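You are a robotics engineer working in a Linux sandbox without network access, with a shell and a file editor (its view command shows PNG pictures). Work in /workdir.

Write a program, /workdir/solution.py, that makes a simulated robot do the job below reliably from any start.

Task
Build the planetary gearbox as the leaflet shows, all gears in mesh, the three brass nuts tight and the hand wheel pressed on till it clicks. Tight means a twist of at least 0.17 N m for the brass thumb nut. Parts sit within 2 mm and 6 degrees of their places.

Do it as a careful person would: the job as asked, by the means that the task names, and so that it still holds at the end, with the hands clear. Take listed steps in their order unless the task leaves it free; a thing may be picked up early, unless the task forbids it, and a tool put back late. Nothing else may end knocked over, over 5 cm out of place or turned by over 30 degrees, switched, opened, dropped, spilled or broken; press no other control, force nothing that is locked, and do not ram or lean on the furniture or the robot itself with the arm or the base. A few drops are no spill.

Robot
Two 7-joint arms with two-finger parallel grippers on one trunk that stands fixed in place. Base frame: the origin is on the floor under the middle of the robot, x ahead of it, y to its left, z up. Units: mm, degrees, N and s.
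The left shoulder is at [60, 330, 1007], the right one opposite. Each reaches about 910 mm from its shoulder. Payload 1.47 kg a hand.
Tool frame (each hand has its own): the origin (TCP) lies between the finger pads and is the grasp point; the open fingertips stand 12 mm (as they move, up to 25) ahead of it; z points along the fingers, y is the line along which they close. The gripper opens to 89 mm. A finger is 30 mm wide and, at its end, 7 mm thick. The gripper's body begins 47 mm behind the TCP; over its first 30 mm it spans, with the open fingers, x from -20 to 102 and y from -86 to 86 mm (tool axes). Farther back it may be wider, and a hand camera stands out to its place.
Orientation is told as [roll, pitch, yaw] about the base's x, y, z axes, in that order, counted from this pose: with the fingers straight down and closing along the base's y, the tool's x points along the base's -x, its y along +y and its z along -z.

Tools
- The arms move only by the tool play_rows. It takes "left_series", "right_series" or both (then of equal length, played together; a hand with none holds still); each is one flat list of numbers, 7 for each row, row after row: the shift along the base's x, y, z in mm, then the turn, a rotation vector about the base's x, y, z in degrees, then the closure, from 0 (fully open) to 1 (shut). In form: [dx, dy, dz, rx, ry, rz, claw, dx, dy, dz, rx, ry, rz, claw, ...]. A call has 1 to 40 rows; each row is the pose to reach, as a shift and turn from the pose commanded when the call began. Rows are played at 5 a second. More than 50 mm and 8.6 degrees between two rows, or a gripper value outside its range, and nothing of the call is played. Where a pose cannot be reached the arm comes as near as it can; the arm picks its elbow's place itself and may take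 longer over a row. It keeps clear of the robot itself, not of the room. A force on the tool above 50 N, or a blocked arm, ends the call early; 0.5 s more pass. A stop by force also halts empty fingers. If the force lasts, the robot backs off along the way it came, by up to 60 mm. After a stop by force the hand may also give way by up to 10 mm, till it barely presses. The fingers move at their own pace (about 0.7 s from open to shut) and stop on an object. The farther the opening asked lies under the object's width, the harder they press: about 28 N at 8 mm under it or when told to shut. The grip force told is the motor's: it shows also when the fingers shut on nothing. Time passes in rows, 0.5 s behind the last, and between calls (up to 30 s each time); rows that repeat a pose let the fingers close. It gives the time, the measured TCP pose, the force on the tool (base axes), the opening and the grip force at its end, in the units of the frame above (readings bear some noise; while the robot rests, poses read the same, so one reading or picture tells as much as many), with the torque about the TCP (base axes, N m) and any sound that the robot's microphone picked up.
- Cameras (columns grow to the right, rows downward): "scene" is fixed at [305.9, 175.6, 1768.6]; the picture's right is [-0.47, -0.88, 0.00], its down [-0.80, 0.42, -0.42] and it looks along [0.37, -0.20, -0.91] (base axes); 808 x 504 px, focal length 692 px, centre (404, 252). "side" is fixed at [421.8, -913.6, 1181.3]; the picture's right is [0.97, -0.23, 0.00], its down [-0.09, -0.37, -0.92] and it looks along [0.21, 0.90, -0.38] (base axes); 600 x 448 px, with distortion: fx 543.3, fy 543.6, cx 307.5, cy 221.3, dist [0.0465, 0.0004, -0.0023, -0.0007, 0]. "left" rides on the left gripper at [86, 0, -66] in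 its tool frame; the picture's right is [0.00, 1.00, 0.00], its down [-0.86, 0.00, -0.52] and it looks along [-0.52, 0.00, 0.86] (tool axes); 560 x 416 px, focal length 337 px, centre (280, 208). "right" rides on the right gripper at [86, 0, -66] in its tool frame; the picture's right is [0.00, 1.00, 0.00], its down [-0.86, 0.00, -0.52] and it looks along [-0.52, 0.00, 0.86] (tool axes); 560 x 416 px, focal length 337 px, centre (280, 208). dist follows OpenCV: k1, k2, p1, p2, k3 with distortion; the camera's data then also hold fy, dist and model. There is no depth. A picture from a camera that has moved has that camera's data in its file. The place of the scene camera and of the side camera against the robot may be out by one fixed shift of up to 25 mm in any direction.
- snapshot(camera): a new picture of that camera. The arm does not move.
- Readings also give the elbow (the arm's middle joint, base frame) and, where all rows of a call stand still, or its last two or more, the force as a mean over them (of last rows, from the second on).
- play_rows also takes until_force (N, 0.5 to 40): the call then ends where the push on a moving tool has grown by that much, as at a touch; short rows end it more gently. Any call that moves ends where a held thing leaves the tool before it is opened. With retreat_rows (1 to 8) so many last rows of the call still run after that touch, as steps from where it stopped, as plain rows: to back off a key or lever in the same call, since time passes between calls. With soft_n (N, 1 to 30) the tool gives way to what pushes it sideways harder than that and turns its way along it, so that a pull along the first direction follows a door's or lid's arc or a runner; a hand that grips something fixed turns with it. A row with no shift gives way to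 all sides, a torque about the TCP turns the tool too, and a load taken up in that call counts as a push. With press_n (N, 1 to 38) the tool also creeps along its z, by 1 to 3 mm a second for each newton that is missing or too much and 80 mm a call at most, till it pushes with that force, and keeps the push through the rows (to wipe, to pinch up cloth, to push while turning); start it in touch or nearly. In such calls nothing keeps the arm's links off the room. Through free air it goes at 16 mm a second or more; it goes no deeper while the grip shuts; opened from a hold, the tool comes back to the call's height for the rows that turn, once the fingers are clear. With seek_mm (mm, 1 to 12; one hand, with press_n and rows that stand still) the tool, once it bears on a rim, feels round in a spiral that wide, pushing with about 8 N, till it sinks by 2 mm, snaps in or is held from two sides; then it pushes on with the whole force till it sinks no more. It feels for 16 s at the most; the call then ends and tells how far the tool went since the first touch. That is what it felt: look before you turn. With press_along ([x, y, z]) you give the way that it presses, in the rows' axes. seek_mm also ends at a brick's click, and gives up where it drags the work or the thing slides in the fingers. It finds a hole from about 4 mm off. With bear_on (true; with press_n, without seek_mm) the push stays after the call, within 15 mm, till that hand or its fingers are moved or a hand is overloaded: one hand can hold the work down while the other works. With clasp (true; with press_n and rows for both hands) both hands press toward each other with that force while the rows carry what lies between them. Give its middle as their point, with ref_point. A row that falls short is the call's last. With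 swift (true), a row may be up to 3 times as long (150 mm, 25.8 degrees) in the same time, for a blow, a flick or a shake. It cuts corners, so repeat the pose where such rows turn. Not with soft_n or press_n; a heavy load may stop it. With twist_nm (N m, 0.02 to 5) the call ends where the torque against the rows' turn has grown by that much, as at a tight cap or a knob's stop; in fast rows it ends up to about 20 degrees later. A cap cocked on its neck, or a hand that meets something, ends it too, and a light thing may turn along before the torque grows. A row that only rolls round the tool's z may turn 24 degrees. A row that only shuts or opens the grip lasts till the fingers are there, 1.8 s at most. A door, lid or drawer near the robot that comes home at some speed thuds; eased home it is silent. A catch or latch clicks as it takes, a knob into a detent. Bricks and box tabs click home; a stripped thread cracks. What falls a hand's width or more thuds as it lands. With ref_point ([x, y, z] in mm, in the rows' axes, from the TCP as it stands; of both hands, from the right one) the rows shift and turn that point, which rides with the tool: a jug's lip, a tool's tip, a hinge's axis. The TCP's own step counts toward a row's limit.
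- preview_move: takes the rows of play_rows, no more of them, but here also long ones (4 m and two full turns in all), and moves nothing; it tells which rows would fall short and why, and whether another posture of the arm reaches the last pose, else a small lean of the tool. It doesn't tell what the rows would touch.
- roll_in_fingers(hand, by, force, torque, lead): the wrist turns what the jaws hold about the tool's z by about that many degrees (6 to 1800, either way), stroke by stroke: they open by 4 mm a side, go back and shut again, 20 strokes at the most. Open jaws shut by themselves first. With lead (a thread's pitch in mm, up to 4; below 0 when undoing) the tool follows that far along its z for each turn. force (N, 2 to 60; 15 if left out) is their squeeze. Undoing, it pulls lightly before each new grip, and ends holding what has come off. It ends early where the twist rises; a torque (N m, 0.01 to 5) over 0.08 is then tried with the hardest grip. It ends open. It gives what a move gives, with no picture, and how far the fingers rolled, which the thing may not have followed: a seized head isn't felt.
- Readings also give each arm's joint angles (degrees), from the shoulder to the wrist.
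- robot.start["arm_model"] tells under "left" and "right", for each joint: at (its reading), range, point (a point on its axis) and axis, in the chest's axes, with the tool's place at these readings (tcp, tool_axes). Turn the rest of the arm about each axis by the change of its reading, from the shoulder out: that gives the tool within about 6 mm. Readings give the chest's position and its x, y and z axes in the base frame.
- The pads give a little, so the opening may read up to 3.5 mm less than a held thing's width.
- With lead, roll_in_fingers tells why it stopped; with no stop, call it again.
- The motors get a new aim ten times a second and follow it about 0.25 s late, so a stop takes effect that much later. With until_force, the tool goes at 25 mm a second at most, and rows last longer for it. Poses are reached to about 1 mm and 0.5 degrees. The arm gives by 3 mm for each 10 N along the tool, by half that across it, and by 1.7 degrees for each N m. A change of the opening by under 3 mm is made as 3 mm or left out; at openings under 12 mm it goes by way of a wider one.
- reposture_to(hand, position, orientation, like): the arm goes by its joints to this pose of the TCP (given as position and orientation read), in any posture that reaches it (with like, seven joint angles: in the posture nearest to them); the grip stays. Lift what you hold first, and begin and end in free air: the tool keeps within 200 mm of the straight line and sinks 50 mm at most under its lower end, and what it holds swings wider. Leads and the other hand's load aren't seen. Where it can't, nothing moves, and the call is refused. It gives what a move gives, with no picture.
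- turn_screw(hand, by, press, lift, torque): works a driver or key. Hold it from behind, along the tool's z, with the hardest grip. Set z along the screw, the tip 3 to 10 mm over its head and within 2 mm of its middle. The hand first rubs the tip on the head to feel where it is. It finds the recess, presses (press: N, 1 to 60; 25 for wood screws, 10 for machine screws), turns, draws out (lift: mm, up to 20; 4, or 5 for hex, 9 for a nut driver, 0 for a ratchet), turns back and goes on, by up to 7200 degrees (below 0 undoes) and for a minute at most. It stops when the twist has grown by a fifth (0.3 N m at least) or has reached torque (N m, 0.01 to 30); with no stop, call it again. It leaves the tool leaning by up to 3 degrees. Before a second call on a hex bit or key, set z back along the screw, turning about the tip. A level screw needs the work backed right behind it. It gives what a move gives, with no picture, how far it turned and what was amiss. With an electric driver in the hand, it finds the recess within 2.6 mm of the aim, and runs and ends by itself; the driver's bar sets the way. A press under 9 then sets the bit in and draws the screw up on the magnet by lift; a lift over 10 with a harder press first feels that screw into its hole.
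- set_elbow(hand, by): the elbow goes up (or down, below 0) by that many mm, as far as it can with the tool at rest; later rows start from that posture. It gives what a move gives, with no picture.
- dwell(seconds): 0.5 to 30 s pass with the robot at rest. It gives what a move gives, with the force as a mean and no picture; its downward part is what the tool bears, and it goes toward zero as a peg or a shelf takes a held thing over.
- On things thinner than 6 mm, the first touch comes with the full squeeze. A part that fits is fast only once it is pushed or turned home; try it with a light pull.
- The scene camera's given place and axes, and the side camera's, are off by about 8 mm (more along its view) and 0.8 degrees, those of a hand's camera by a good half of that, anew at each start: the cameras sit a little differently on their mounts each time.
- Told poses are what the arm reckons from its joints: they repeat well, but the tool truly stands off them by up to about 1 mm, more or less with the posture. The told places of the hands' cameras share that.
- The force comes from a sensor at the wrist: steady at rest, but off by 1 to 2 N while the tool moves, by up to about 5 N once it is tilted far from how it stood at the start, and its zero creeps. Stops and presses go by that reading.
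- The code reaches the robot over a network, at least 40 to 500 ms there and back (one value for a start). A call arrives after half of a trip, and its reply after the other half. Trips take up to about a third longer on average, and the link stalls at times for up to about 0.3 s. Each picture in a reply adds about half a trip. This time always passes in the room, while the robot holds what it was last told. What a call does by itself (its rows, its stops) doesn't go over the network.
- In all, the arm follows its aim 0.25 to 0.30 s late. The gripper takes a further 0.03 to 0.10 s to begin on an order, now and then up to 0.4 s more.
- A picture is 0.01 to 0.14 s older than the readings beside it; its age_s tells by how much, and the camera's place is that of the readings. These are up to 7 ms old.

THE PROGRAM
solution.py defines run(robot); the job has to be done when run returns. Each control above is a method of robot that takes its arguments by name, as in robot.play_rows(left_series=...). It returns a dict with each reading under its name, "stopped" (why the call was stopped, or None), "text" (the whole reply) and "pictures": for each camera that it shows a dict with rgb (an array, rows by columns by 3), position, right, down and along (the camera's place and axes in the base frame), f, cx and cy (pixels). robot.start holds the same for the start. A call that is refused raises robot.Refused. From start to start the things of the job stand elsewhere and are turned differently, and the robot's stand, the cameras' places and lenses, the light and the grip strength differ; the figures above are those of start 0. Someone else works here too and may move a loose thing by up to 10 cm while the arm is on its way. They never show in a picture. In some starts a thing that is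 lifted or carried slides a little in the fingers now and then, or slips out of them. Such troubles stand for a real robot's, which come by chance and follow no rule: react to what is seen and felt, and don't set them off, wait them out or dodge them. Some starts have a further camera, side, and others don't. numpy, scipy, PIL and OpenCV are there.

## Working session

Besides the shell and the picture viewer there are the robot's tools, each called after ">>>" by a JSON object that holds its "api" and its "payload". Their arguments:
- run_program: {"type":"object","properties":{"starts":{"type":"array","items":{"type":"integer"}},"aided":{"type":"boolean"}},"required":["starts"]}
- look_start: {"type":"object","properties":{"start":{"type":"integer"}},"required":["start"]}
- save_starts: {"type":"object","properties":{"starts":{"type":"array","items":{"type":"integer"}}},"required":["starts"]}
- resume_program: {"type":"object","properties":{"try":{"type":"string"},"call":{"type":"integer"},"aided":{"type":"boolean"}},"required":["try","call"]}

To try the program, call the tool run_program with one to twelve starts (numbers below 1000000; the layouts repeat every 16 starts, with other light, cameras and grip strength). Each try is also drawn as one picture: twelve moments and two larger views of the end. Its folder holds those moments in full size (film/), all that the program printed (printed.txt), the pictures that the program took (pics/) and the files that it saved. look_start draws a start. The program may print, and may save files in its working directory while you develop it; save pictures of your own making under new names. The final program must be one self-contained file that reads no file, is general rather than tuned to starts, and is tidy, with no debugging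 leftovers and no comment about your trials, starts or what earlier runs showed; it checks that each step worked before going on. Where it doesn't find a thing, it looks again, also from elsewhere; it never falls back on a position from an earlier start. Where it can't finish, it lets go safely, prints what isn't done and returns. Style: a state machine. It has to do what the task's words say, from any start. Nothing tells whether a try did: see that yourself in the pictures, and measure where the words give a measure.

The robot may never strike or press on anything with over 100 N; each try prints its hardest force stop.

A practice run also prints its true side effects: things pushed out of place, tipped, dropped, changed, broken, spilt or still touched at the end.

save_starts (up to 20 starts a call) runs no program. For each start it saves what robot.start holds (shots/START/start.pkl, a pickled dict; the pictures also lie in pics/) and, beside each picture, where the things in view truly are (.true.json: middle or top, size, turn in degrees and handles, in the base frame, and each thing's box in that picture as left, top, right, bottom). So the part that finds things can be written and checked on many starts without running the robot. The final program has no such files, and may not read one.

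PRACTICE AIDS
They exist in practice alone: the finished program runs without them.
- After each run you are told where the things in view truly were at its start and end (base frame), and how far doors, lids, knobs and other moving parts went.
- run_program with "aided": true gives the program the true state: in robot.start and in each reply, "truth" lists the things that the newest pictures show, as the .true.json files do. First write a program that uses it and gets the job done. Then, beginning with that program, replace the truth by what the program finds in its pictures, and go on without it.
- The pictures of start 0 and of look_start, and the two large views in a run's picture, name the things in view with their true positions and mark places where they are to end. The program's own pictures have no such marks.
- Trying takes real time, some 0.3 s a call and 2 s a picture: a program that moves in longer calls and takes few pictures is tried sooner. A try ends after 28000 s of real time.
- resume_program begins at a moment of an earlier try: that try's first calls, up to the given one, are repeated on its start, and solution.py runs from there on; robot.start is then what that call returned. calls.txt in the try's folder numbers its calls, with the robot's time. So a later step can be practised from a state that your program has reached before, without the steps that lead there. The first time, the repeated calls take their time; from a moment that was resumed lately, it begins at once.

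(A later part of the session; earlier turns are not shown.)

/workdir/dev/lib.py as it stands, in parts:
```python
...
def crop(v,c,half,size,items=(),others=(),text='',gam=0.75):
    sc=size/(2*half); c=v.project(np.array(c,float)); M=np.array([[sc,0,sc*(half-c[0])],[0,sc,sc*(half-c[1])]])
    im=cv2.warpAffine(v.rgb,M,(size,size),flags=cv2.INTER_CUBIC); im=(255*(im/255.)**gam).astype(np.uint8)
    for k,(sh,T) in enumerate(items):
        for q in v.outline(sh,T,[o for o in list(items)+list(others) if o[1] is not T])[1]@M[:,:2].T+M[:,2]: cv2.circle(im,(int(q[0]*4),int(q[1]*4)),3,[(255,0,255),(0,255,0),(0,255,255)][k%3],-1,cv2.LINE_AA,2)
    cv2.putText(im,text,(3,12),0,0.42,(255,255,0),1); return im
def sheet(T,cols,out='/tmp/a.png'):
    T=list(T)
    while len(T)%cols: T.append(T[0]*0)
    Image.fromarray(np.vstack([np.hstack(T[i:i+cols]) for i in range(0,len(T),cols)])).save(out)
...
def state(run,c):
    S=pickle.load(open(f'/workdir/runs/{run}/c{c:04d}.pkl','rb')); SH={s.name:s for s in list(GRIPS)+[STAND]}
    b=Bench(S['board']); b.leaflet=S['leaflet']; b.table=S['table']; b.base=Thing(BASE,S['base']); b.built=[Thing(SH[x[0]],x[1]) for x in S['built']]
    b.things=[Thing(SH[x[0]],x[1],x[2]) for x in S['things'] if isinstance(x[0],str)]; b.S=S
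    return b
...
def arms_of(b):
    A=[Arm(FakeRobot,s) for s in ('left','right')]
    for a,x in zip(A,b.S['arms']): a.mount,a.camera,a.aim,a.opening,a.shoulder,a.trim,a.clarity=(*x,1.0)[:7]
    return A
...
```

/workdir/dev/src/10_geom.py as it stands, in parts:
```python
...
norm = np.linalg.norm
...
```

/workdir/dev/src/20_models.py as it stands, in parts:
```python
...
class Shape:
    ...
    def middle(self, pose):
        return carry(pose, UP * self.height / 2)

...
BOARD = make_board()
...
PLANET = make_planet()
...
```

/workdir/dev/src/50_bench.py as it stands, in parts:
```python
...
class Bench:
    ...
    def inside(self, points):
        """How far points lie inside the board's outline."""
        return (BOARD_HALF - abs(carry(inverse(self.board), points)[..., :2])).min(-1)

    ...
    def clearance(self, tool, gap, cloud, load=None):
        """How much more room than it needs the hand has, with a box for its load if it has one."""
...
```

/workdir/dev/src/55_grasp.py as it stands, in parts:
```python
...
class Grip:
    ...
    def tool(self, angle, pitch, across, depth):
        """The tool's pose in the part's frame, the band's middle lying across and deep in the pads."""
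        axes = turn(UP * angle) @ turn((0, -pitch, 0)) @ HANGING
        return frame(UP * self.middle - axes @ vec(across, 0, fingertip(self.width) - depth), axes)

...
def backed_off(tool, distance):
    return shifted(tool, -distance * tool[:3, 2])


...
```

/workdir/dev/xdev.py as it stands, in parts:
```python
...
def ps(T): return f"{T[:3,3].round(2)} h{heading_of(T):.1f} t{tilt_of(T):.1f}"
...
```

>>> {"api": "run_program", "payload": {"starts": [74,69,79,64,65,67,70,71,72,75,73]}}

```text
start 74: the program ran to its end; ended at 1961 s after 659 calls; force stops 0; side effects: none; picture: runs/025_start74/film.png
truly, at the start (base frame, mm): gearbox base middle [715.0, 30.0, 796.0], turned -90.0 degrees; large bearing middle [529.0, 120.0, 744.0], turned -115.0 degrees; output carrier middle [812.0, -79.0, 771.0], turned -93.0 degrees; middle carrier middle [718.0, -121.0, 768.0], turned 73.0 degrees; planet gear middle [551.0, 229.0, 759.0], turned -150.0 degrees; planet gear middle [668.0, 248.0, 759.0], turned -73.0 degrees; planet gear middle [668.0, 186.0, 759.0], turned -56.0 degrees; planet gear middle [593.0, 383.0, 745.0], turned 166.0 degrees; planet gear middle [619.0, 329.0, 759.0], turned -58.0 degrees; planet gear middle [604.0, 180.0, 759.0], turned -5.0 degrees; ring gear middle [749.0, 345.0, 763.0], turned -38.0 degrees; ring gear middle [783.0, 167.0, 763.0], turned -90.0 degrees; input sun gear middle [625.0, 91.0, 778.0], turned -128.0 degrees; gearbox cover middle [771.0, -229.0, 761.0], turned -99.0 degrees; small bearing middle [539.0, -21.0, 743.0], turned 96.0 degrees; shaft spacer middle [646.0, -242.0, 759.0], turned -93.0 degrees
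truly, at the end (base frame, mm): gearbox base middle [615.0, 18.0, 796.0], turned -89.0 degrees; large bearing middle [615.0, 17.0, 787.0], turned -113.0 degrees; output carrier middle [615.0, 18.0, 790.0], turned 1.0 degrees; middle carrier middle [616.0, 17.0, 811.0], turned 120.0 degrees; planet gear middle [605.0, -1.0, 802.0], turned 105.0 degrees; planet gear middle [605.0, 36.0, 820.0], turned -103.0 degrees; planet gear middle [637.0, 18.0, 802.0], turned -44.0 degrees; planet gear middle [605.0, -1.0, 820.0], turned 44.0 degrees; planet gear middle [637.0, 17.0, 820.0], turned -41.0 degrees; planet gear middle [604.0, 36.0, 802.0], turned 18.0 degrees; ring gear middle [621.0, 18.0, 818.0], turned -89.0 degrees; ring gear middle [621.0, 18.0, 799.0], turned -89.0 degrees; input sun gear middle [616.0, 17.0, 839.0], turned -121.0 degrees; gearbox cover middle [622.0, 18.0, 834.0], turned -89.0 degrees; small bearing middle [616.0, 17.0, 839.0], turned 121.0 degrees; shaft spacer middle [616.0, 17.0, 848.0], turned -79.0 degrees
The gearbox is built.

start 69: the program ran to its end; ended at 2630 s after 857 calls; force stops 0; side effects: none; picture: runs/025_start69/film.png
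truly, at the start (base frame, mm): gearbox base middle [715.0, -20.0, 796.0], turned -90.0 degrees; large bearing middle [545.0, 138.0, 754.0], turned -144.0 degrees; output carrier middle [804.0, -182.0, 771.0], turned 121.0 degrees; middle carrier middle [695.0, -155.0, 768.0], turned -100.0 degrees; planet gear middle [776.0, 342.0, 745.0], turned -130.0 degrees; planet gear middle [700.0, 150.0, 759.0], turned -81.0 degrees; planet gear middle [599.0, -109.0, 759.0], turned -144.0 degrees; planet gear middle [553.0, 328.0, 745.0], turned -159.0 degrees; planet gear middle [633.0, 220.0, 759.0], turned 168.0 degrees; planet gear middle [604.0, 130.0, 759.0], turned -5.0 degrees; ring gear middle [783.0, 242.0, 763.0], turned -90.0 degrees; ring gear middle [783.0, 117.0, 763.0], turned -90.0 degrees; input sun gear middle [648.0, -394.0, 764.0], turned 106.0 degrees; gearbox cover middle [766.0, -341.0, 762.0], turned 67.0 degrees; small bearing middle [581.0, -294.0, 757.0], turned 123.0 degrees; shaft spacer middle [644.0, 170.0, 759.0], turned -62.0 degrees
truly, at the end (base frame, mm): gearbox base middle [636.0, 34.0, 796.0], turned -90.0 degrees; large bearing middle [636.0, 34.0, 787.0], turned -104.0 degrees; output carrier middle [636.0, 34.0, 790.0], turned -121.0 degrees; middle carrier middle [636.0, 33.0, 811.0], turned -120.0 degrees; planet gear middle [625.0, 15.0, 820.0], turned 106.0 degrees; planet gear middle [658.0, 34.0, 802.0], turned -76.0 degrees; planet gear middle [626.0, 15.0, 802.0], turned -105.0 degrees; planet gear middle [658.0, 33.0, 820.0], turned 167.0 degrees; planet gear middle [625.0, 52.0, 820.0], turned 133.0 degrees; planet gear middle [626.0, 52.0, 802.0], turned -107.0 degrees; ring gear middle [643.0, 34.0, 818.0],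 turned -90.0 degrees; ring gear middle [643.0, 34.0, 799.0], turned -90.0 degrees; input sun gear middle [635.0, 33.0, 839.0], turned 150.0 degrees; gearbox cover middle [633.0, 28.0, 834.0], turned 150.0 degrees; small bearing middle [635.0, 33.0, 839.0], turned 150.0 degrees; shaft spacer middle [635.0, 33.0, 848.0], turned -32.0 degrees
fetch: the small bearing is no longer where it was
move_part: the nut is no longer where it was
move_part: the nut is no longer where it was
move_part: the nut is no longer where it was
The gearbox is built.

start 79: the program ran to its end; ended at 2371 s after 834 calls; force stops 0; side effects: gb nut on the floor; picture: runs/025_start79/film.png
truly, at the start (base frame, mm): gearbox base middle [715.0, -170.0, 796.0], turned -90.0 degrees; large bearing middle [539.0, -161.0, 752.0], turned 103.0 degrees; output carrier middle [726.0, -276.0, 771.0], turned -4.0 degrees; middle carrier middle [564.0, -271.0, 768.0], turned 100.0 degrees; planet gear middle [687.0, 81.0, 759.0], turned 128.0 degrees; planet gear middle [776.0, 190.0, 745.0], turned 3.0 degrees; planet gear middle [702.0, 18.0, 759.0], turned 43.0 degrees; planet gear middle [594.0, 134.0, 759.0], turned -154.0 degrees; planet gear middle [637.0, 173.0, 745.0], turned 4.0 degrees; planet gear middle [604.0, -20.0, 759.0], turned -5.0 degrees; ring gear middle [783.0, 92.0, 763.0], turned -90.0 degrees; ring gear middle [783.0, -33.0, 763.0], turned -90.0 degrees; input sun gear middle [666.0, -447.0, 778.0], turned -42.0 degrees; gearbox cover middle [794.0, -486.0, 761.0], turned -148.0 degrees; small bearing middle [538.0, -97.0, 743.0], turned -6.0 degrees; shaft spacer middle [799.0, -129.0, 759.0], turned 157.0 degrees
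truly, at the end (base frame, mm): gearbox base middle [640.0, -117.0, 796.0], turned -90.0 degrees; large bearing middle [640.0, -117.0, 787.0], turned 48.0 degrees; output carrier middle [640.0, -117.0, 790.0], turned 0.0 degrees; middle carrier middle [640.0, -117.0, 811.0], turned 120.0 degrees; planet gear middle [662.0, -117.0, 802.0], turned 105.0 degrees; planet gear middle [661.0, -117.0, 820.0], turned 16.0 degrees; planet gear middle [629.0, -99.0, 802.0], turned 15.0 degrees; planet gear middle [629.0, -136.0, 820.0], turned -166.0 degrees; planet gear middle [629.0, -99.0, 820.0], turned 14.0 degrees; planet gear middle [629.0, -136.0, 802.0], turned -46.0 degrees; ring gear middle [646.0, -117.0, 818.0], turned -90.0 degrees; ring gear middle [637.0, -112.0, 799.0], turned 30.0 degrees; input sun gear middle [640.0, -118.0, 839.0], turned 1.0 degrees; gearbox cover middle [646.0, -117.0, 834.0], turned -90.0 degrees; small bearing middle [639.0, -117.0, 839.0], turned -150.0 degrees; shaft spacer middle [799.0, -129.0, 759.0], turned 157.0 degrees
fit_part: the left arm did not get through
fetch: the hand met something on its way to the small bearing
fetch: the hand met something on its way to the small bearing
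fetch: the hand met something on its way to the small bearing
fetch: the hand met something on its way to the small bearing
move_part: the right arm did not get through
Not done: the nut is not fitted; the spacer is not fitted; the hand wheel is not fitted

start 64: the program ran to its end; ended at 2317 s after 699 calls; force stops 0; side effects: none; picture: runs/025_start64/film.png
truly, at the start (base frame, mm): gearbox base middle [715.0, -70.0, 796.0], turned -90.0 degrees; large bearing middle [638.0, -250.0, 758.0], turned -6.0 degrees; output carrier middle [812.0, -235.0, 771.0], turned -98.0 degrees; middle carrier middle [775.0, -430.0, 754.0], turned -84.0 degrees; planet gear middle [553.0, 82.0, 759.0], turned -173.0 degrees; planet gear middle [663.0, 179.0, 759.0], turned 100.0 degrees; planet gear middle [530.0, 135.0, 745.0], turned 161.0 degrees; planet gear middle [623.0, 272.0, 745.0], turned -153.0 degrees; planet gear middle [581.0, 228.0, 759.0], turned 10.0 degrees; planet gear middle [604.0, 80.0, 759.0], turned -5.0 degrees; ring gear middle [762.0, 293.0, 756.0], turned -24.0 degrees; ring gear middle [750.0, 129.0, 763.0], turned -1.0 degrees; input sun gear middle [602.0, -23.0, 778.0], turned 128.0 degrees; gearbox cover middle [785.0, -328.0, 761.0], turned -90.0 degrees; small bearing middle [748.0, -192.0, 757.0], turned -41.0 degrees; shaft spacer middle [658.0, -204.0, 759.0], turned -68.0 degrees
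truly, at the end (base frame, mm): gearbox base middle [616.0, -24.0, 796.0], turned -91.0 degrees; large bearing middle [617.0, -24.0, 787.0], turned -13.0 degrees; output carrier middle [617.0, -24.0, 790.0], turned -1.0 degrees; middle carrier middle [617.0, -24.0, 811.0], turned -1.0 degrees; planet gear middle [638.0, -24.0, 802.0], turned 163.0 degrees; planet gear middle [606.0, -6.0, 820.0], turned 71.0 degrees; planet gear middle [606.0, -5.0, 802.0], turned 107.0 degrees; planet gear middle [606.0, -43.0, 820.0], turned 163.0 degrees; planet gear middle [639.0, -24.0, 820.0], turned 16.0 degrees; planet gear middle [606.0, -42.0, 802.0], turned -18.0 degrees; ring gear middle [623.0, -24.0, 818.0], turned -91.0 degrees; ring gear middle [613.0, -19.0, 799.0], turned 30.0 degrees; input sun gear middle [616.0, -24.0, 839.0], turned 121.0 degrees; gearbox cover middle [623.0, -24.0, 834.0], turned -91.0 degrees; small bearing middle [616.0, -24.0, 839.0], turned -28.0 degrees; shaft spacer middle [616.0, -24.0, 848.0], turned -54.0 degrees
fetch: the planet is no longer where it was
The gearbox is built.

start 65: the program ran to its end; ended at 606 s after 227 calls; force stops 2, the hardest at 50 N; side effects: none; picture: runs/025_start65/film.png
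truly, at the start (base frame, mm): gearbox base middle [715.0, -120.0, 796.0], turned -90.0 degrees; large bearing middle [816.0, -182.0, 758.0], turned 16.0 degrees; output carrier middle [788.0, -255.0, 773.0], turned -65.0 degrees; middle carrier middle [660.0, -301.0, 768.0], turned 139.0 degrees; planet gear middle [527.0, 116.0, 745.0], turned 17.0 degrees; planet gear middle [769.0, 230.0, 745.0], turned -59.0 degrees; planet gear middle [701.0, 163.0, 759.0], turned -61.0 degrees; planet gear middle [617.0, 229.0, 745.0], turned -75.0 degrees; planet gear middle [626.0, 167.0, 759.0], turned -30.0 degrees; planet gear middle [604.0, 30.0, 759.0], turned -5.0 degrees; ring gear middle [783.0, 142.0, 763.0], turned -90.0 degrees; ring gear middle [796.0, 31.0, 763.0], turned 87.0 degrees; input sun gear middle [529.0, -252.0, 764.0], turned 67.0 degrees; gearbox cover middle [801.0, -468.0, 757.0], turned 30.0 degrees; small bearing middle [560.0, -76.0, 757.0], turned 135.0 degrees; shaft spacer middle [527.0, 39.0, 745.0], turned 153.0 degrees
truly, at the end (base frame, mm): gearbox base middle [623.0, 33.0, 796.0], turned -90.0 degrees; large bearing middle [623.0, 33.0, 790.0], turned 108.0 degrees; output carrier middle [788.0, -255.0, 773.0], turned -65.0 degrees; middle carrier middle [660.0, -301.0, 768.0], turned 139.0 degrees; planet gear middle [527.0, 116.0, 745.0], turned 17.0 degrees; planet gear middle [769.0, 230.0, 745.0], turned -59.0 degrees; planet gear middle [701.0, 163.0, 759.0], turned -61.0 degrees; planet gear middle [617.0, 229.0, 745.0], turned -75.0 degrees; planet gear middle [626.0, 167.0, 759.0], turned -30.0 degrees; planet gear middle [683.0, 248.0, 745.0], turned 8.0 degrees; ring gear middle [783.0, 142.0, 763.0], turned -90.0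 degrees; ring gear middle [796.0, 31.0, 763.0], turned 87.0 degrees; input sun gear middle [529.0, -252.0, 764.0], turned 67.0 degrees; gearbox cover middle [801.0, -468.0, 757.0], turned 30.0 degrees; small bearing middle [560.0, -76.0, 757.0], turned 135.0 degrees; shaft spacer middle [527.0, 39.0, 745.0], turned 153.0 degrees
fit_part: the right arm did not get through
check: the large bearing is not in its place
Not done: the large bearing is not fitted; the output carrier is not fitted; the planet is not fitted; the planet is not fitted; the planet is not fitted; the ring is not fitted; the middle carrier is not fitted; the planet is not fitted; the planet is not fitted; the planet is not fitted; the ring is not fitted; the input sun is not fitted; the cover is not fitted; the small bearing is not fitted; the nut is not fitted; the nut is not fitted; the nut is not fitted; the spacer is not fitted; the hand wheel is not fitted

start 67: the program ran to its end; ended at 2080 s after 709 calls; force stops 0; side effects: none; picture: runs/025_start67/film.png
truly, at the start (base frame, mm): gearbox base middle [715.0, -120.0, 796.0], turned -90.0 degrees; large bearing middle [680.0, -256.0, 758.0], turned -137.0 degrees; output carrier middle [806.0, -285.0, 771.0], turned -134.0 degrees; middle carrier middle [722.0, -487.0, 754.0], turned 69.0 degrees; planet gear middle [755.0, 227.0, 745.0], turned 114.0 degrees; planet gear middle [702.0, 102.0, 759.0], turned -59.0 degrees; planet gear middle [811.0, -187.0, 759.0], turned 142.0 degrees; planet gear middle [615.0, 230.0, 745.0], turned 68.0 degrees; planet gear middle [549.0, 243.0, 745.0], turned -55.0 degrees; planet gear middle [604.0, 30.0, 759.0], turned -5.0 degrees; ring gear middle [783.0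, 142.0, 763.0], turned -90.0 degrees; ring gear middle [783.0, 17.0, 763.0], turned -90.0 degrees; input sun gear middle [617.0, -273.0, 778.0], turned -147.0 degrees; gearbox cover middle [785.0, -378.0, 761.0], turned -90.0 degrees; small bearing middle [532.0, -267.0, 743.0], turned 144.0 degrees; shaft spacer middle [531.0, -308.0, 745.0], turned 31.0 degrees
truly, at the end (base frame, mm): gearbox base middle [623.0, -69.0, 796.0], turned -90.0 degrees; large bearing middle [623.0, -69.0, 787.0], turned -151.0 degrees; output carrier middle [623.0, -69.0, 790.0], turned 0.0 degrees; middle carrier middle [623.0, -69.0, 811.0], turned 121.0 degrees; planet gear middle [645.0, -69.0, 820.0], turned 136.0 degrees; planet gear middle [612.0, -51.0, 802.0], turned -104.0 degrees; planet gear middle [645.0, -69.0, 802.0], turned 138.0 degrees; planet gear middle [612.0, -50.0, 820.0], turned 45.0 degrees; planet gear middle [613.0, -88.0, 820.0], turned -133.0 degrees; planet gear middle [613.0, -88.0, 802.0], turned -16.0 degrees; ring gear middle [630.0, -69.0, 818.0], turned -90.0 degrees; ring gear middle [630.0, -69.0, 799.0], turned -90.0 degrees; input sun gear middle [623.0, -68.0, 839.0], turned -120.0 degrees; gearbox cover middle [630.0, -69.0, 834.0], turned -89.0 degrees; small bearing middle [623.0, -69.0, 839.0], turned 176.0 degrees; shaft spacer middle [623.0, -69.0, 848.0], turned 63.0 degrees
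tighten_nut: the nut has not come tight
The gearbox is built.

start 70: the program ran to its end; ended at 2311 s after 826 calls; force stops 2, the hardest at 50 N; side effects: none; picture: runs/025_start70/film.png
truly, at the start (base frame, mm): gearbox base middle [715.0, -170.0, 796.0], turned -90.0 degrees; large bearing middle [574.0, -328.0, 758.0], turned 147.0 degrees; output carrier middle [818.0, -287.0, 771.0], turned -16.0 degrees; middle carrier middle [664.0, -308.0, 768.0], turned 85.0 degrees; planet gear middle [615.0, -111.0, 759.0], turned -34.0 degrees; planet gear middle [669.0, -13.0, 759.0], turned 158.0 degrees; planet gear middle [804.0, 176.0, 745.0], turned -110.0 degrees; planet gear middle [615.0, 196.0, 745.0], turned 30.0 degrees; planet gear middle [617.0, 161.0, 752.0], turned 173.0 degrees; planet gear middle [604.0, -20.0, 759.0], turned -5.0 degrees; ring gear middle [783.0, 92.0, 763.0], turned -90.0 degrees; ring gear middle [783.0, -33.0, 763.0], turned -90.0 degrees; input sun gear middle [528.0, -243.0, 764.0], turned 94.0 degrees; gearbox cover middle [785.0, -428.0, 761.0], turned -90.0 degrees; small bearing middle [543.0, -410.0, 751.0], turned 85.0 degrees; shaft spacer middle [629.0, -370.0, 759.0], turned -68.0 degrees
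truly, at the end (base frame, mm): gearbox base middle [617.0, 14.0, 796.0], turned -90.0 degrees; large bearing middle [617.0, 14.0, 787.0], turned -154.0 degrees; output carrier middle [617.0, 15.0, 790.0], turned -1.0 degrees; middle carrier middle [617.0, 14.0, 811.0], turned 116.0 degrees; planet gear middle [608.0, 33.0, 820.0], turned 53.0 degrees; planet gear middle [605.0, -4.0, 820.0], turned 170.0 degrees; planet gear middle [606.0, -4.0, 802.0], turned 108.0 degrees; planet gear middle [607.0, 33.0, 802.0], turned 16.0 degrees; planet gear middle [638.0, 14.0, 802.0], turned -135.0 degrees; planet gear middle [639.0, 13.0, 820.0], turned -35.0 degrees; ring gear middle [624.0, 14.0, 799.0], turned -90.0 degrees; ring gear middle [614.0, 20.0, 818.0], turned 30.0 degrees; input sun gear middle [617.0, 14.0, 839.0], turned 75.0 degrees; gearbox cover middle [624.0, 13.0, 834.0], turned -90.0 degrees; small bearing middle [617.0, 14.0, 839.0], turned 139.0 degrees; shaft spacer middle [617.0, 14.0, 848.0], turned -24.0 degrees
move_part: the right arm did not get through
fit_part: the right arm did not get through
fit_part: the right arm did not get through
The gearbox is built.

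start 71: the program ran to its end; ended at 1493 s after 538 calls; force stops 0; side effects: none; picture: runs/025_start71/film.png
truly, at the start (base frame, mm): gearbox base middle [715.0, -70.0, 796.0], turned -90.0 degrees; large bearing middle [556.0, 96.0, 758.0], turned -87.0 degrees; output carrier middle [601.0, -117.0, 771.0], turned -6.0 degrees; middle carrier middle [695.0, -205.0, 768.0], turned -100.0 degrees; planet gear middle [663.0, 186.0, 759.0], turned -159.0 degrees; planet gear middle [608.0, 20.0, 759.0], turned 165.0 degrees; planet gear middle [816.0, -72.0, 759.0], turned -68.0 degrees; planet gear middle [637.0, 267.0, 745.0], turned -36.0 degrees; planet gear middle [584.0, 219.0, 759.0], turned 132.0 degrees; planet gear middle [604.0, 80.0, 759.0], turned -5.0 degrees; ring gear middle [777.0, 271.0, 759.0], turned -151.0 degrees; ring gear middle [783.0, 67.0, 763.0], turned -90.0 degrees; input sun gear middle [614.0, -422.0, 764.0], turned -66.0 degrees; gearbox cover middle [806.0, -395.0, 760.0], turned 77.0 degrees; small bearing middle [543.0, -50.0, 751.0], turned 81.0 degrees; shaft spacer middle [760.0, -270.0, 759.0], turned 76.0 degrees
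truly, at the end (base frame, mm): gearbox base middle [618.0, -78.0, 796.0], turned -90.0 degrees; large bearing middle [618.0, -78.0, 787.0], turned -127.0 degrees; output carrier middle [619.0, -78.0, 790.0], turned 0.0 degrees; middle carrier middle [619.0, -79.0, 811.0], turned -120.0 degrees; planet gear middle [608.0, -61.0, 820.0], turned -165.0 degrees; planet gear middle [608.0, -97.0, 802.0], turned 162.0 degrees; planet gear middle [607.0, -59.0, 802.0], turned -73.0 degrees; planet gear middle [637.0, 267.0, 745.0], turned -36.0 degrees; planet gear middle [607.0, -98.0, 820.0], turned 45.0 degrees; planet gear middle [640.0, -79.0, 802.0], turned -45.0 degrees; ring gear middle [777.0, 271.0, 759.0], turned -151.0 degrees; ring gear middle [625.0, -79.0, 799.0], turned -90.0 degrees; input sun gear middle [614.0, -422.0, 764.0], turned -66.0 degrees; gearbox cover middle [806.0, -396.0, 760.0], turned 77.0 degrees; small bearing middle [669.0, 72.0, 757.0], turned 49.0 degrees; shaft spacer middle [760.0, -270.0, 759.0], turned 76.0 degrees
fetch: the hand met something on its way to the planet
fetch: the hand met something on its way to the planet
fetch: the hand met something on its way to the planet
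fetch: the hand met something on its way to the planet
fetch: the hand met something on its way to the planet
fetch: the hand met something on its way to the planet
fetch: the hand met something on its way to the planet
fetch: the hand met something on its way to the planet
fetch: the hand met something on its way to the planet
Not done: the planet is not fitted; the ring is not fitted; the input sun is not fitted; the cover is not fitted; the small bearing is not fitted; the nut is not fitted; the nut is not fitted; the nut is not fitted; the spacer is not fitted; the hand wheel is not fitted

start 72: the program ran to its end; ended at 2005 s after 671 calls; force stops 0; side effects: none; picture: runs/025_start72/film.png
truly, at the start (base frame, mm): gearbox base middle [715.0, -70.0, 796.0], turned -90.0 degrees; large bearing middle [527.0, 157.0, 744.0], turned 13.0 degrees; output carrier middle [678.0, -198.0, 771.0], turned 93.0 degrees; middle carrier middle [752.0, -286.0, 768.0], turned -91.0 degrees; planet gear middle [819.0, -49.0, 759.0], turned -85.0 degrees; planet gear middle [764.0, 167.0, 759.0], turned -81.0 degrees; planet gear middle [616.0, -27.0, 759.0], turned -175.0 degrees; planet gear middle [574.0, 298.0, 745.0], turned 126.0 degrees; planet gear middle [541.0, 224.0, 752.0], turned -51.0 degrees; planet gear middle [604.0, 80.0, 759.0], turned -5.0 degrees; ring gear middle [750.0, 291.0, 757.0], turned -9.0 degrees; ring gear middle [783.0, 67.0, 763.0], turned -90.0 degrees; input sun gear middle [619.0, -105.0, 778.0], turned -15.0 degrees; gearbox cover middle [760.0, -407.0, 758.0], turned -25.0 degrees; small bearing middle [541.0, -103.0, 750.0], turned 48.0 degrees; shaft spacer middle [588.0, 135.0, 759.0], turned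 64.0 degrees
truly, at the end (base frame, mm): gearbox base middle [629.0, -18.0, 796.0], turned -91.0 degrees; large bearing middle [629.0, -17.0, 787.0], turned -33.0 degrees; output carrier middle [629.0, -17.0, 790.0], turned -121.0 degrees; middle carrier middle [629.0, -17.0, 811.0], turned -122.0 degrees; planet gear middle [619.0, 1.0, 802.0], turned 75.0 degrees; planet gear middle [619.0, 2.0, 820.0], turned -134.0 degrees; planet gear middle [651.0, -18.0, 802.0], turned 74.0 degrees; planet gear middle [618.0, -36.0, 820.0], turned 17.0 degrees; planet gear middle [651.0, -18.0, 820.0], turned -45.0 degrees; planet gear middle [618.0, -36.0, 802.0], turned -15.0 degrees; ring gear middle [626.0, -12.0, 818.0], turned 29.0 degrees; ring gear middle [635.0, -18.0, 799.0], turned -90.0 degrees; input sun gear middle [629.0, -18.0, 839.0], turned -5.0 degrees; gearbox cover middle [636.0, -18.0, 834.0], turned -90.0 degrees; small bearing middle [629.0, -18.0, 839.0], turned 60.0 degrees; shaft spacer middle [629.0, -18.0, 848.0], turned 47.0 degrees
The gearbox is built.

start 75: the program ran to its end; ended at 2273 s after 678 calls; force stops 0; side effects: none; picture: runs/025_start75/film.png
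truly, at the start (base frame, mm): gearbox base middle [715.0, -70.0, 796.0], turned -90.0 degrees; large bearing middle [552.0, 109.0, 758.0], turned 40.0 degrees; output carrier middle [683.0, -274.0, 771.0], turned -69.0 degrees; middle carrier middle [592.0, -16.0, 768.0], turned -44.0 degrees; planet gear middle [706.0, 163.0, 759.0], turned 11.0 degrees; planet gear middle [823.0, -19.0, 759.0], turned -112.0 degrees; planet gear middle [631.0, -204.0, 759.0], turned -97.0 degrees; planet gear middle [554.0, 287.0, 745.0], turned -136.0 degrees; planet gear middle [624.0, 290.0, 745.0], turned 92.0 degrees; planet gear middle [604.0, 80.0, 759.0], turned -5.0 degrees; ring gear middle [795.0, 268.0, 760.0], turned -153.0 degrees; ring gear middle [783.0, 67.0, 763.0], turned -90.0 degrees; input sun gear middle [614.0, -412.0, 764.0], turned 2.0 degrees; gearbox cover middle [800.0, -378.0, 761.0], turned -85.0 degrees; small bearing middle [541.0, -147.0, 750.0], turned 55.0 degrees; shaft spacer middle [522.0, 169.0, 745.0], turned 58.0 degrees
truly, at the end (base frame, mm): gearbox base middle [619.0, -31.0, 796.0], turned -90.0 degrees; large bearing middle [618.0, -31.0, 787.0], turned 0.0 degrees; output carrier middle [618.0, -30.0, 790.0], turned 1.0 degrees; middle carrier middle [618.0, -31.0, 811.0], turned -115.0 degrees; planet gear middle [606.0, -13.0, 820.0], turned -23.0 degrees; planet gear middle [639.0, -30.0, 802.0], turned -105.0 degrees; planet gear middle [608.0, -50.0, 802.0], turned -47.0 degrees; planet gear middle [610.0, -51.0, 820.0], turned 99.0 degrees; planet gear middle [640.0, -29.0, 820.0], turned 95.0 degrees; planet gear middle [607.0, -12.0, 802.0], turned -18.0 degrees; ring gear middle [616.0, -37.0, 818.0], turned 151.0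 degrees; ring gear middle [625.0, -31.0, 799.0], turned -90.0 degrees; input sun gear middle [618.0, -31.0, 839.0], turned 49.0 degrees; gearbox cover middle [625.0, -31.0, 834.0], turned -90.0 degrees; small bearing middle [618.0, -31.0, 839.0], turned 19.0 degrees; shaft spacer middle [618.0, -31.0, 848.0], turned 43.0 degrees
start: the left arm did not get through
The gearbox is built.

start 73: the program ran to its end; ended at 2532 s after 719 calls; force stops 0; side effects: none; picture: runs/025_start73/film.png
truly, at the start (base frame, mm): gearbox base middle [698.0, 45.0, 796.0], turned -90.0 degrees; large bearing middle [569.0, 9.0, 758.0], turned -164.0 degrees; output carrier middle [772.0, -90.0, 773.0], turned -65.0 degrees; middle carrier middle [554.0, -260.0, 768.0], turned 177.0 degrees; planet gear middle [715.0, 328.0, 759.0], turned -80.0 degrees; planet gear middle [537.0, 189.0, 759.0], turned 57.0 degrees; planet gear middle [677.0, 218.0, 759.0], turned 131.0 degrees; planet gear middle [560.0, 322.0, 759.0], turned -114.0 degrees; planet gear middle [621.0, 293.0, 759.0], turned 73.0 degrees; planet gear middle [587.0, 194.0, 759.0], turned -5.0 degrees; ring gear middle [809.0, 378.0, 760.0], turned 144.0 degrees; ring gear middle [765.0, 182.0, 763.0], turned -90.0 degrees; input sun gear middle [717.0, -188.0, 778.0], turned -108.0 degrees; gearbox cover middle [766.0, -277.0, 761.0], turned -5.0 degrees; small bearing middle [530.0, -38.0, 751.0], turned 90.0 degrees; shaft spacer middle [802.0, 41.0, 759.0], turned -56.0 degrees
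truly, at the end (base frame, mm): gearbox base middle [599.0, 56.0, 796.0], turned -90.0 degrees; large bearing middle [599.0, 56.0, 787.0], turned -148.0 degrees; output carrier middle [599.0, 56.0, 790.0], turned 0.0 degrees; middle carrier middle [599.0, 56.0, 811.0], turned -120.0 degrees; planet gear middle [588.0, 37.0, 820.0], turned -16.0 degrees; planet gear middle [620.0, 56.0, 802.0], turned 73.0 degrees; planet gear middle [588.0, 37.0, 802.0], turned -164.0 degrees; planet gear middle [621.0, 56.0, 820.0], turned -103.0 degrees; planet gear middle [589.0, 74.0, 820.0], turned 46.0 degrees; planet gear middle [588.0, 74.0, 802.0], turned -14.0 degrees; ring gear middle [596.0, 50.0, 818.0], turned 150.0 degrees; ring gear middle [605.0, 56.0, 799.0], turned -90.0 degrees; input sun gear middle [599.0, 56.0, 839.0], turned -90.0 degrees; gearbox cover middle [606.0, 56.0, 834.0], turned -90.0 degrees; small bearing middle [599.0, 56.0, 839.0], turned -90.0 degrees; shaft spacer middle [599.0, 56.0, 848.0], turned -45.0 degrees
move_part: the small bearing is no longer where it was
The gearbox is built.
```

```bash
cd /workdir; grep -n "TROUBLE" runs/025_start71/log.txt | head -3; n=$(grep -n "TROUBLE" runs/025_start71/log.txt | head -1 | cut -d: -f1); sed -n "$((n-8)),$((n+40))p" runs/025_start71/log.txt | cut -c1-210
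```

```text
220:TROUBLE fetch the hand met something on its way to the planet [26, 2]
231:TROUBLE fetch the hand met something on its way to the planet [37, -1]
242:TROUBLE fetch the hand met something on its way to the planet [16, -3]
  float v116 [ 0.8 -0.8]h-0.3 [-10.4  18. ]c-0.4/0.1 [-10.9 -19.8]c0.9/0.4
  SEATED planet v116 [-0.7 -1.5  2.9] h0.2 t3.0 s0.72 f0.92 d0.8
  float v116 [ 0.7 -0.8]h-0.4 [-10.4  18. ]c-0.4/0.1 [-10.9 -19.8]c0.9/0.5
CHECK 349 t919 choose planet
  inspect planet v118 [637.46 268.08 739.7 ] h84.9 t0.0
CHECK 353 t930 fetch planet
  !stop t937.3 p[637.7  271.2  777.02] F[ 0.3 -0.1  0.4] M[0.07, 0.07, -0.02] g32.8/0.1 stopped in row 9 (left hand): the force on the tool changed  
       [0.3 1.4 8.5]
TROUBLE fetch the hand met something on its way to the planet [26, 2]
CHECK 356 t937 recover planet
  box [120] [617.83 -78.7  753.65] h0.3 t0.0 0.70
CHECK 366 t964 review planet
  box [123] [617.93 -78.26 753.85] h0.3 t0.0 0.66
  float v123 [ 0.6 -0.7]h-0.1 [-10.5  17.9]c-0.3/0.2 [-10.8 -19.7]c1.0/0.5
CHECK 370 t975 choose planet
  inspect planet v125 [637.31 267.94 739.7 ] h85.2 t0.0
CHECK 375 t989 fetch planet
  !stop t1000.9 p[637.9  271.2  777.02] F[ 0.  -0.6  0.3] M[0.09, 0.03, 0.0] g33.6/0.1 stopped in row 9 (left hand): the force on the tool changed  
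       [0.3 1.7 8.5]
TROUBLE fetch the hand met something on its way to the planet [37, -1]
CHECK 378 t1001 recover planet
  box [127] [617.85 -78.71 753.69] h0.3 t0.0 0.71
CHECK 389 t1029 review planet
  box [130] [617.97 -78.22 753.82] h0.2 t0.0 0.66
  float v130 [ 0.6 -0.7]h0.0 [-10.4  17.9]c-0.4/0.1 [-10.8 -19.7]c1.1/0.6
CHECK 392 t1038 choose planet
  inspect planet v132 [637.27 268.09 739.7 ] h84.9 t0.0
CHECK 397 t1053 fetch planet
  !stop t1064.5 p[637.5  271.1  777.52] F[ 0.4 -0.7  0.8] M[0.04, 0.11, -0.01] g33.2/0.3 stopped in row 9 (left hand): the force on the tool changed  
       [0.1 1.2 9. ]
TROUBLE fetch the hand met something on its way to the planet [16, -3]
CHECK 400 t1064 recover planet
  box [134] [617.98 -78.7  753.68] h0.3 t0.0 0.70
CHECK 410 t1093 review planet
  box [137] [617.86 -78.38 753.94] h0.2 t0.0 0.67
  float v137 [ 0.7 -0.7]h-0.2 [-10.5  17.9]c-0.3/0.2 [-10.9 -19.7]c0.9/0.5
CHECK 413 t1104 choose planet
  inspect planet v139 [637.2  267.86 739.7 ] h85.2 t0.0
CHECK 418 t1119 fetch planet
  !stop t1128.6 p[636.3  270.6  778.02] F[ 0.3 -0.5  0.3] M[0.06, 0.07, 0.0] g32.8/0.0 stopped in row 9 (left hand): the force on the tool changed  
       [-1.   0.8  9.5]
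TROUBLE fetch the hand met something on its way to the planet [19, -4]
CHECK 422 t1129 recover planet
  box [141] [617.88 -78.75 753.63] h0.3 t0.0 0.70
CHECK 432 t1156 review planet
  box [144] [617.91 -78.43 753.86] h0.2 t0.0 0.66
  float v144 [ 0.6 -0.7]h-0.3 [-10.5  17.9]c-0.4/0.1 [-10.8 -19.7]c1.1/0.7
CHECK 436 t1167 choose planet
  inspect planet v146 [637.16 267.72 739.7 ] h85.0 t0.0
```

```bash
cd /workdir; n=$(grep -n "TROUBLE" runs/025_start65/log.txt | head -1 | cut -d: -f1); sed -n "$((n-14)),\$p" runs/025_start65/log.txt | cut -c1-210
```

```text
  !stop t219.8 p[627.5  33.9 798.9] F[-0.2 -0.3 -8.2] M[0.02, -0.07, 0.02] g80.7/27.0 stopped in row 10 (right hand): the force on the tool change 
       [ 0.4 -0.7  3.1]
  box [27, 28] [622.73  33.85 753.81] h0.2 t0.0 0.76
  trim right [0.   0.   0.19]
  box [29, 30] [623.5   32.98 753.59] h-0.2 t0.0 0.74
  trim left [0.   0.   0.41]
CHECK 90 t246 choose large bearing
  inspect large bearing v32 [ 815.56 -180.74  754.  ] h0.1 t0.0
CHECK 95 t262 fetch large bearing
  grip large bearing right g32.1 F[-0.1  0.5  0.2] [-11.24   0.01  27.62] p15.0 r-0.1 h-15.4
  held0 v34 [-11.51  -0.2   27.56] p15.0 r-0.1 h-15.4 0.72
CHECK 101 t272 fit_part large bearing
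  !stop t275.5 p[649.7    9.4  873.79] F[-0.2 -0.1  0. ] M[0.02, -0.04, -0.01] g21.9/0.0 stopped in row 14 (right hand): the held thing left the tool 
      stopped in row 14 (right hand): the held thing left the tool; the commanded pose is now the measured one [ 23.2 -26.2  45.8]
TROUBLE fit_part the right arm did not get through [11, 11]
CHECK 102 t276 recover large bearing
  box [35] [623.63  33.27 754.06] h-0.1 t0.0 0.75
CHECK 111 t295 review large bearing
CHECK 111 t295 choose large bearing
  inspect large bearing v39 [673.33 -20.08 764.39] h-20.8 t1.2
CHECK 116 t314 fetch large bearing
  grip large bearing left g31.5 F[-0.2 -0.1  0.2] [ 0.14 -0.01 27.33] p-0.1 r0.2 h59.8
  held0 v41 [-0.03 -0.46 27.32] p1.8 r0.7 h59.8 0.71
CHECK 123 t345 fit_part large bearing
  held v42 [ 0.   -0.09 27.32] p1.9 r0.7 h59.7 0.71
  box [42] [623.72  32.73 754.2 ] h-0.2 t0.0 0.62
  settled [ 0.14  0.1  -0.08]
  held v43 [ 0.04 -0.14 27.52] p1.9 r0.7 h59.7 0.70
  box [43] [623.91  32.73 754.12] h-0.2 t0.0 0.61
  !stop t355.9 p[622.9   33.8  816.71] F[ 0.2  0.1 -0.2] M[-0.02, 0.01, 0.0] g31.5/25.8 stopped in row 11 (left hand): the force on the tool passed  {'stops so far': '1, the hardest at 50 N'}
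      stopped in row 11 (left hand): the force on the tool passed its limit at 50 N (the readings are from after the stop); the commanded pose is now the me [-0.2  0.5  1.6]
  lowered 6.1 lat [-0.4  0.4] mouth [0. 0.] 0.0 F [ 0.2  0.1 -0.2]
  !stop t356.6 p[622.1   34.5  816.71] F[-0.1  0.1 -0.1] M[-0.01, -0.03, 0.0] g40.5/0.1 stopped in row 1 (left hand): the force on the tool passed i {'stops so far': '2, the hardest at 50 N'}
      stopped in row 1 (left hand): the force on the tool passed its limit at 50 N (the readings are from after the stop); the commanded pose is now the mea [-0.8  0.7  0. ]
CHECK 130 t358 check large bearing
  box [45] [623.77  32.56 754.14] h-0.2 t0.0 0.72
  float v45 
  SEATED large bearing v45 [ 0.  -0.6  4. ] h-1.4 t11.0 s0.79 f0.98 d0.1
TROUBLE check the large bearing is not in its place [8, -2]
CHECK 134 t363 recover large bearing
  box [46] [623.71  33.21 754.07] h-0.2 t0.0 0.79
CHECK 142 t374 search_gearbox large bearing
  ONBOX large bearing v50 ('[-6.97 -4.11  3.52] h22.3 t42.5', np.float64(0.5), np.float32(0.91))
CHECK 146 t380 review large bearing
CHECK 146 t380 choose large bearing
  inspect large bearing v52 None
CHECK 155 t406 choose large bearing
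CHECK 155 t406 search large bearing
CHECK 177 t459 review large bearing
CHECK 177 t459 choose large bearing
CHECK 177 t459 search large bearing
CHECK 199 t525 review large bearing
CHECK 199 t525 choose large bearing
CHECK 199 t525 search large bearing
CHECK 222 t596 review large bearing
CHECK 222 t596 choose large bearing
CHECK 222 t596 search large bearing
CHECK 222 t596 finish large bearing
```

```bash
cd /workdir/dev; ./py <<'E'
run='025_start71'
b=state(run,353); A=arms_of(b); p=b.S['plan']; tool=p[2]; t=b.things[p[1]]
print('board',ps(b.board),'planet',ps(t.pose),'inside',b.inside(t.middle)); print('tool',tool.round(2))
cloud=b.cloud(t.middle,170,t)
for back in (0,4,8,15,35): print(back,b.clearance(backed_off(tool,back),33.2,cloud))
print([(x.shape.name,x.middle.round()) for x in b.things if norm(x.middle-t.middle)<120])
T=[]
for n in (117,118,119):
    v=rv(run,n); T.append(crop(v,t.middle,170,480,[(PLANET,t.pose),(BOARD,b.board)],text=str(n)))
sheet(T,3)
E
grep -n "def make_board" -A14 src/20_models.py
```

```text
board [700.04 -70.38 753.7 ] h0.3 t0.0 planet [637.46 268.08 739.7 ] h84.9 t0.0 inside -21.808954910047078
tool [[  0.17  -0.99   0.02 637.11]
 [ -0.98  -0.17  -0.09 270.09]
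 [  0.09   0.    -1.   768.57]
 [  0.     0.     0.     1.  ]]
0 2.3379624524321345
4 2.9849550247192385
8 2.985411834716797
15 7.2095434188842775
35 26.52225227355957
[('planet', array([637., 268., 745.]))]
163:def make_board():
164-    shape = Shape("board", 0.0)
165-    shape.polygon(SQUARE * (*BOARD_HALF, 0), 60)
166-    x, y = BOARD_HALF
167-    rim = [(u, side * y) for u in np.arange(-x, x, 3) for side in (1, -1)]
168-    rim += [(side * x, v) for v in np.arange(-y, y, 3) for side in (1, -1)]
169-    shape.skin = np.array([(u, v, z) for u, v in rim for z in (0, -BOARD_THICKNESS / 2)])
170-    return shape
171-
172-
173-def make_leaflet():
174-    """The sheet lies in its own y-z plane, with the origin in the middle of its lower edge."""
175-    width, height = LEAFLET_SIZE
176-    shape = Shape("leaflet", height)
177-    shape.polygon([(0, y * width / 2, (z + 1) * height / 2) for y, z, _ in SQUARE], 40)
```

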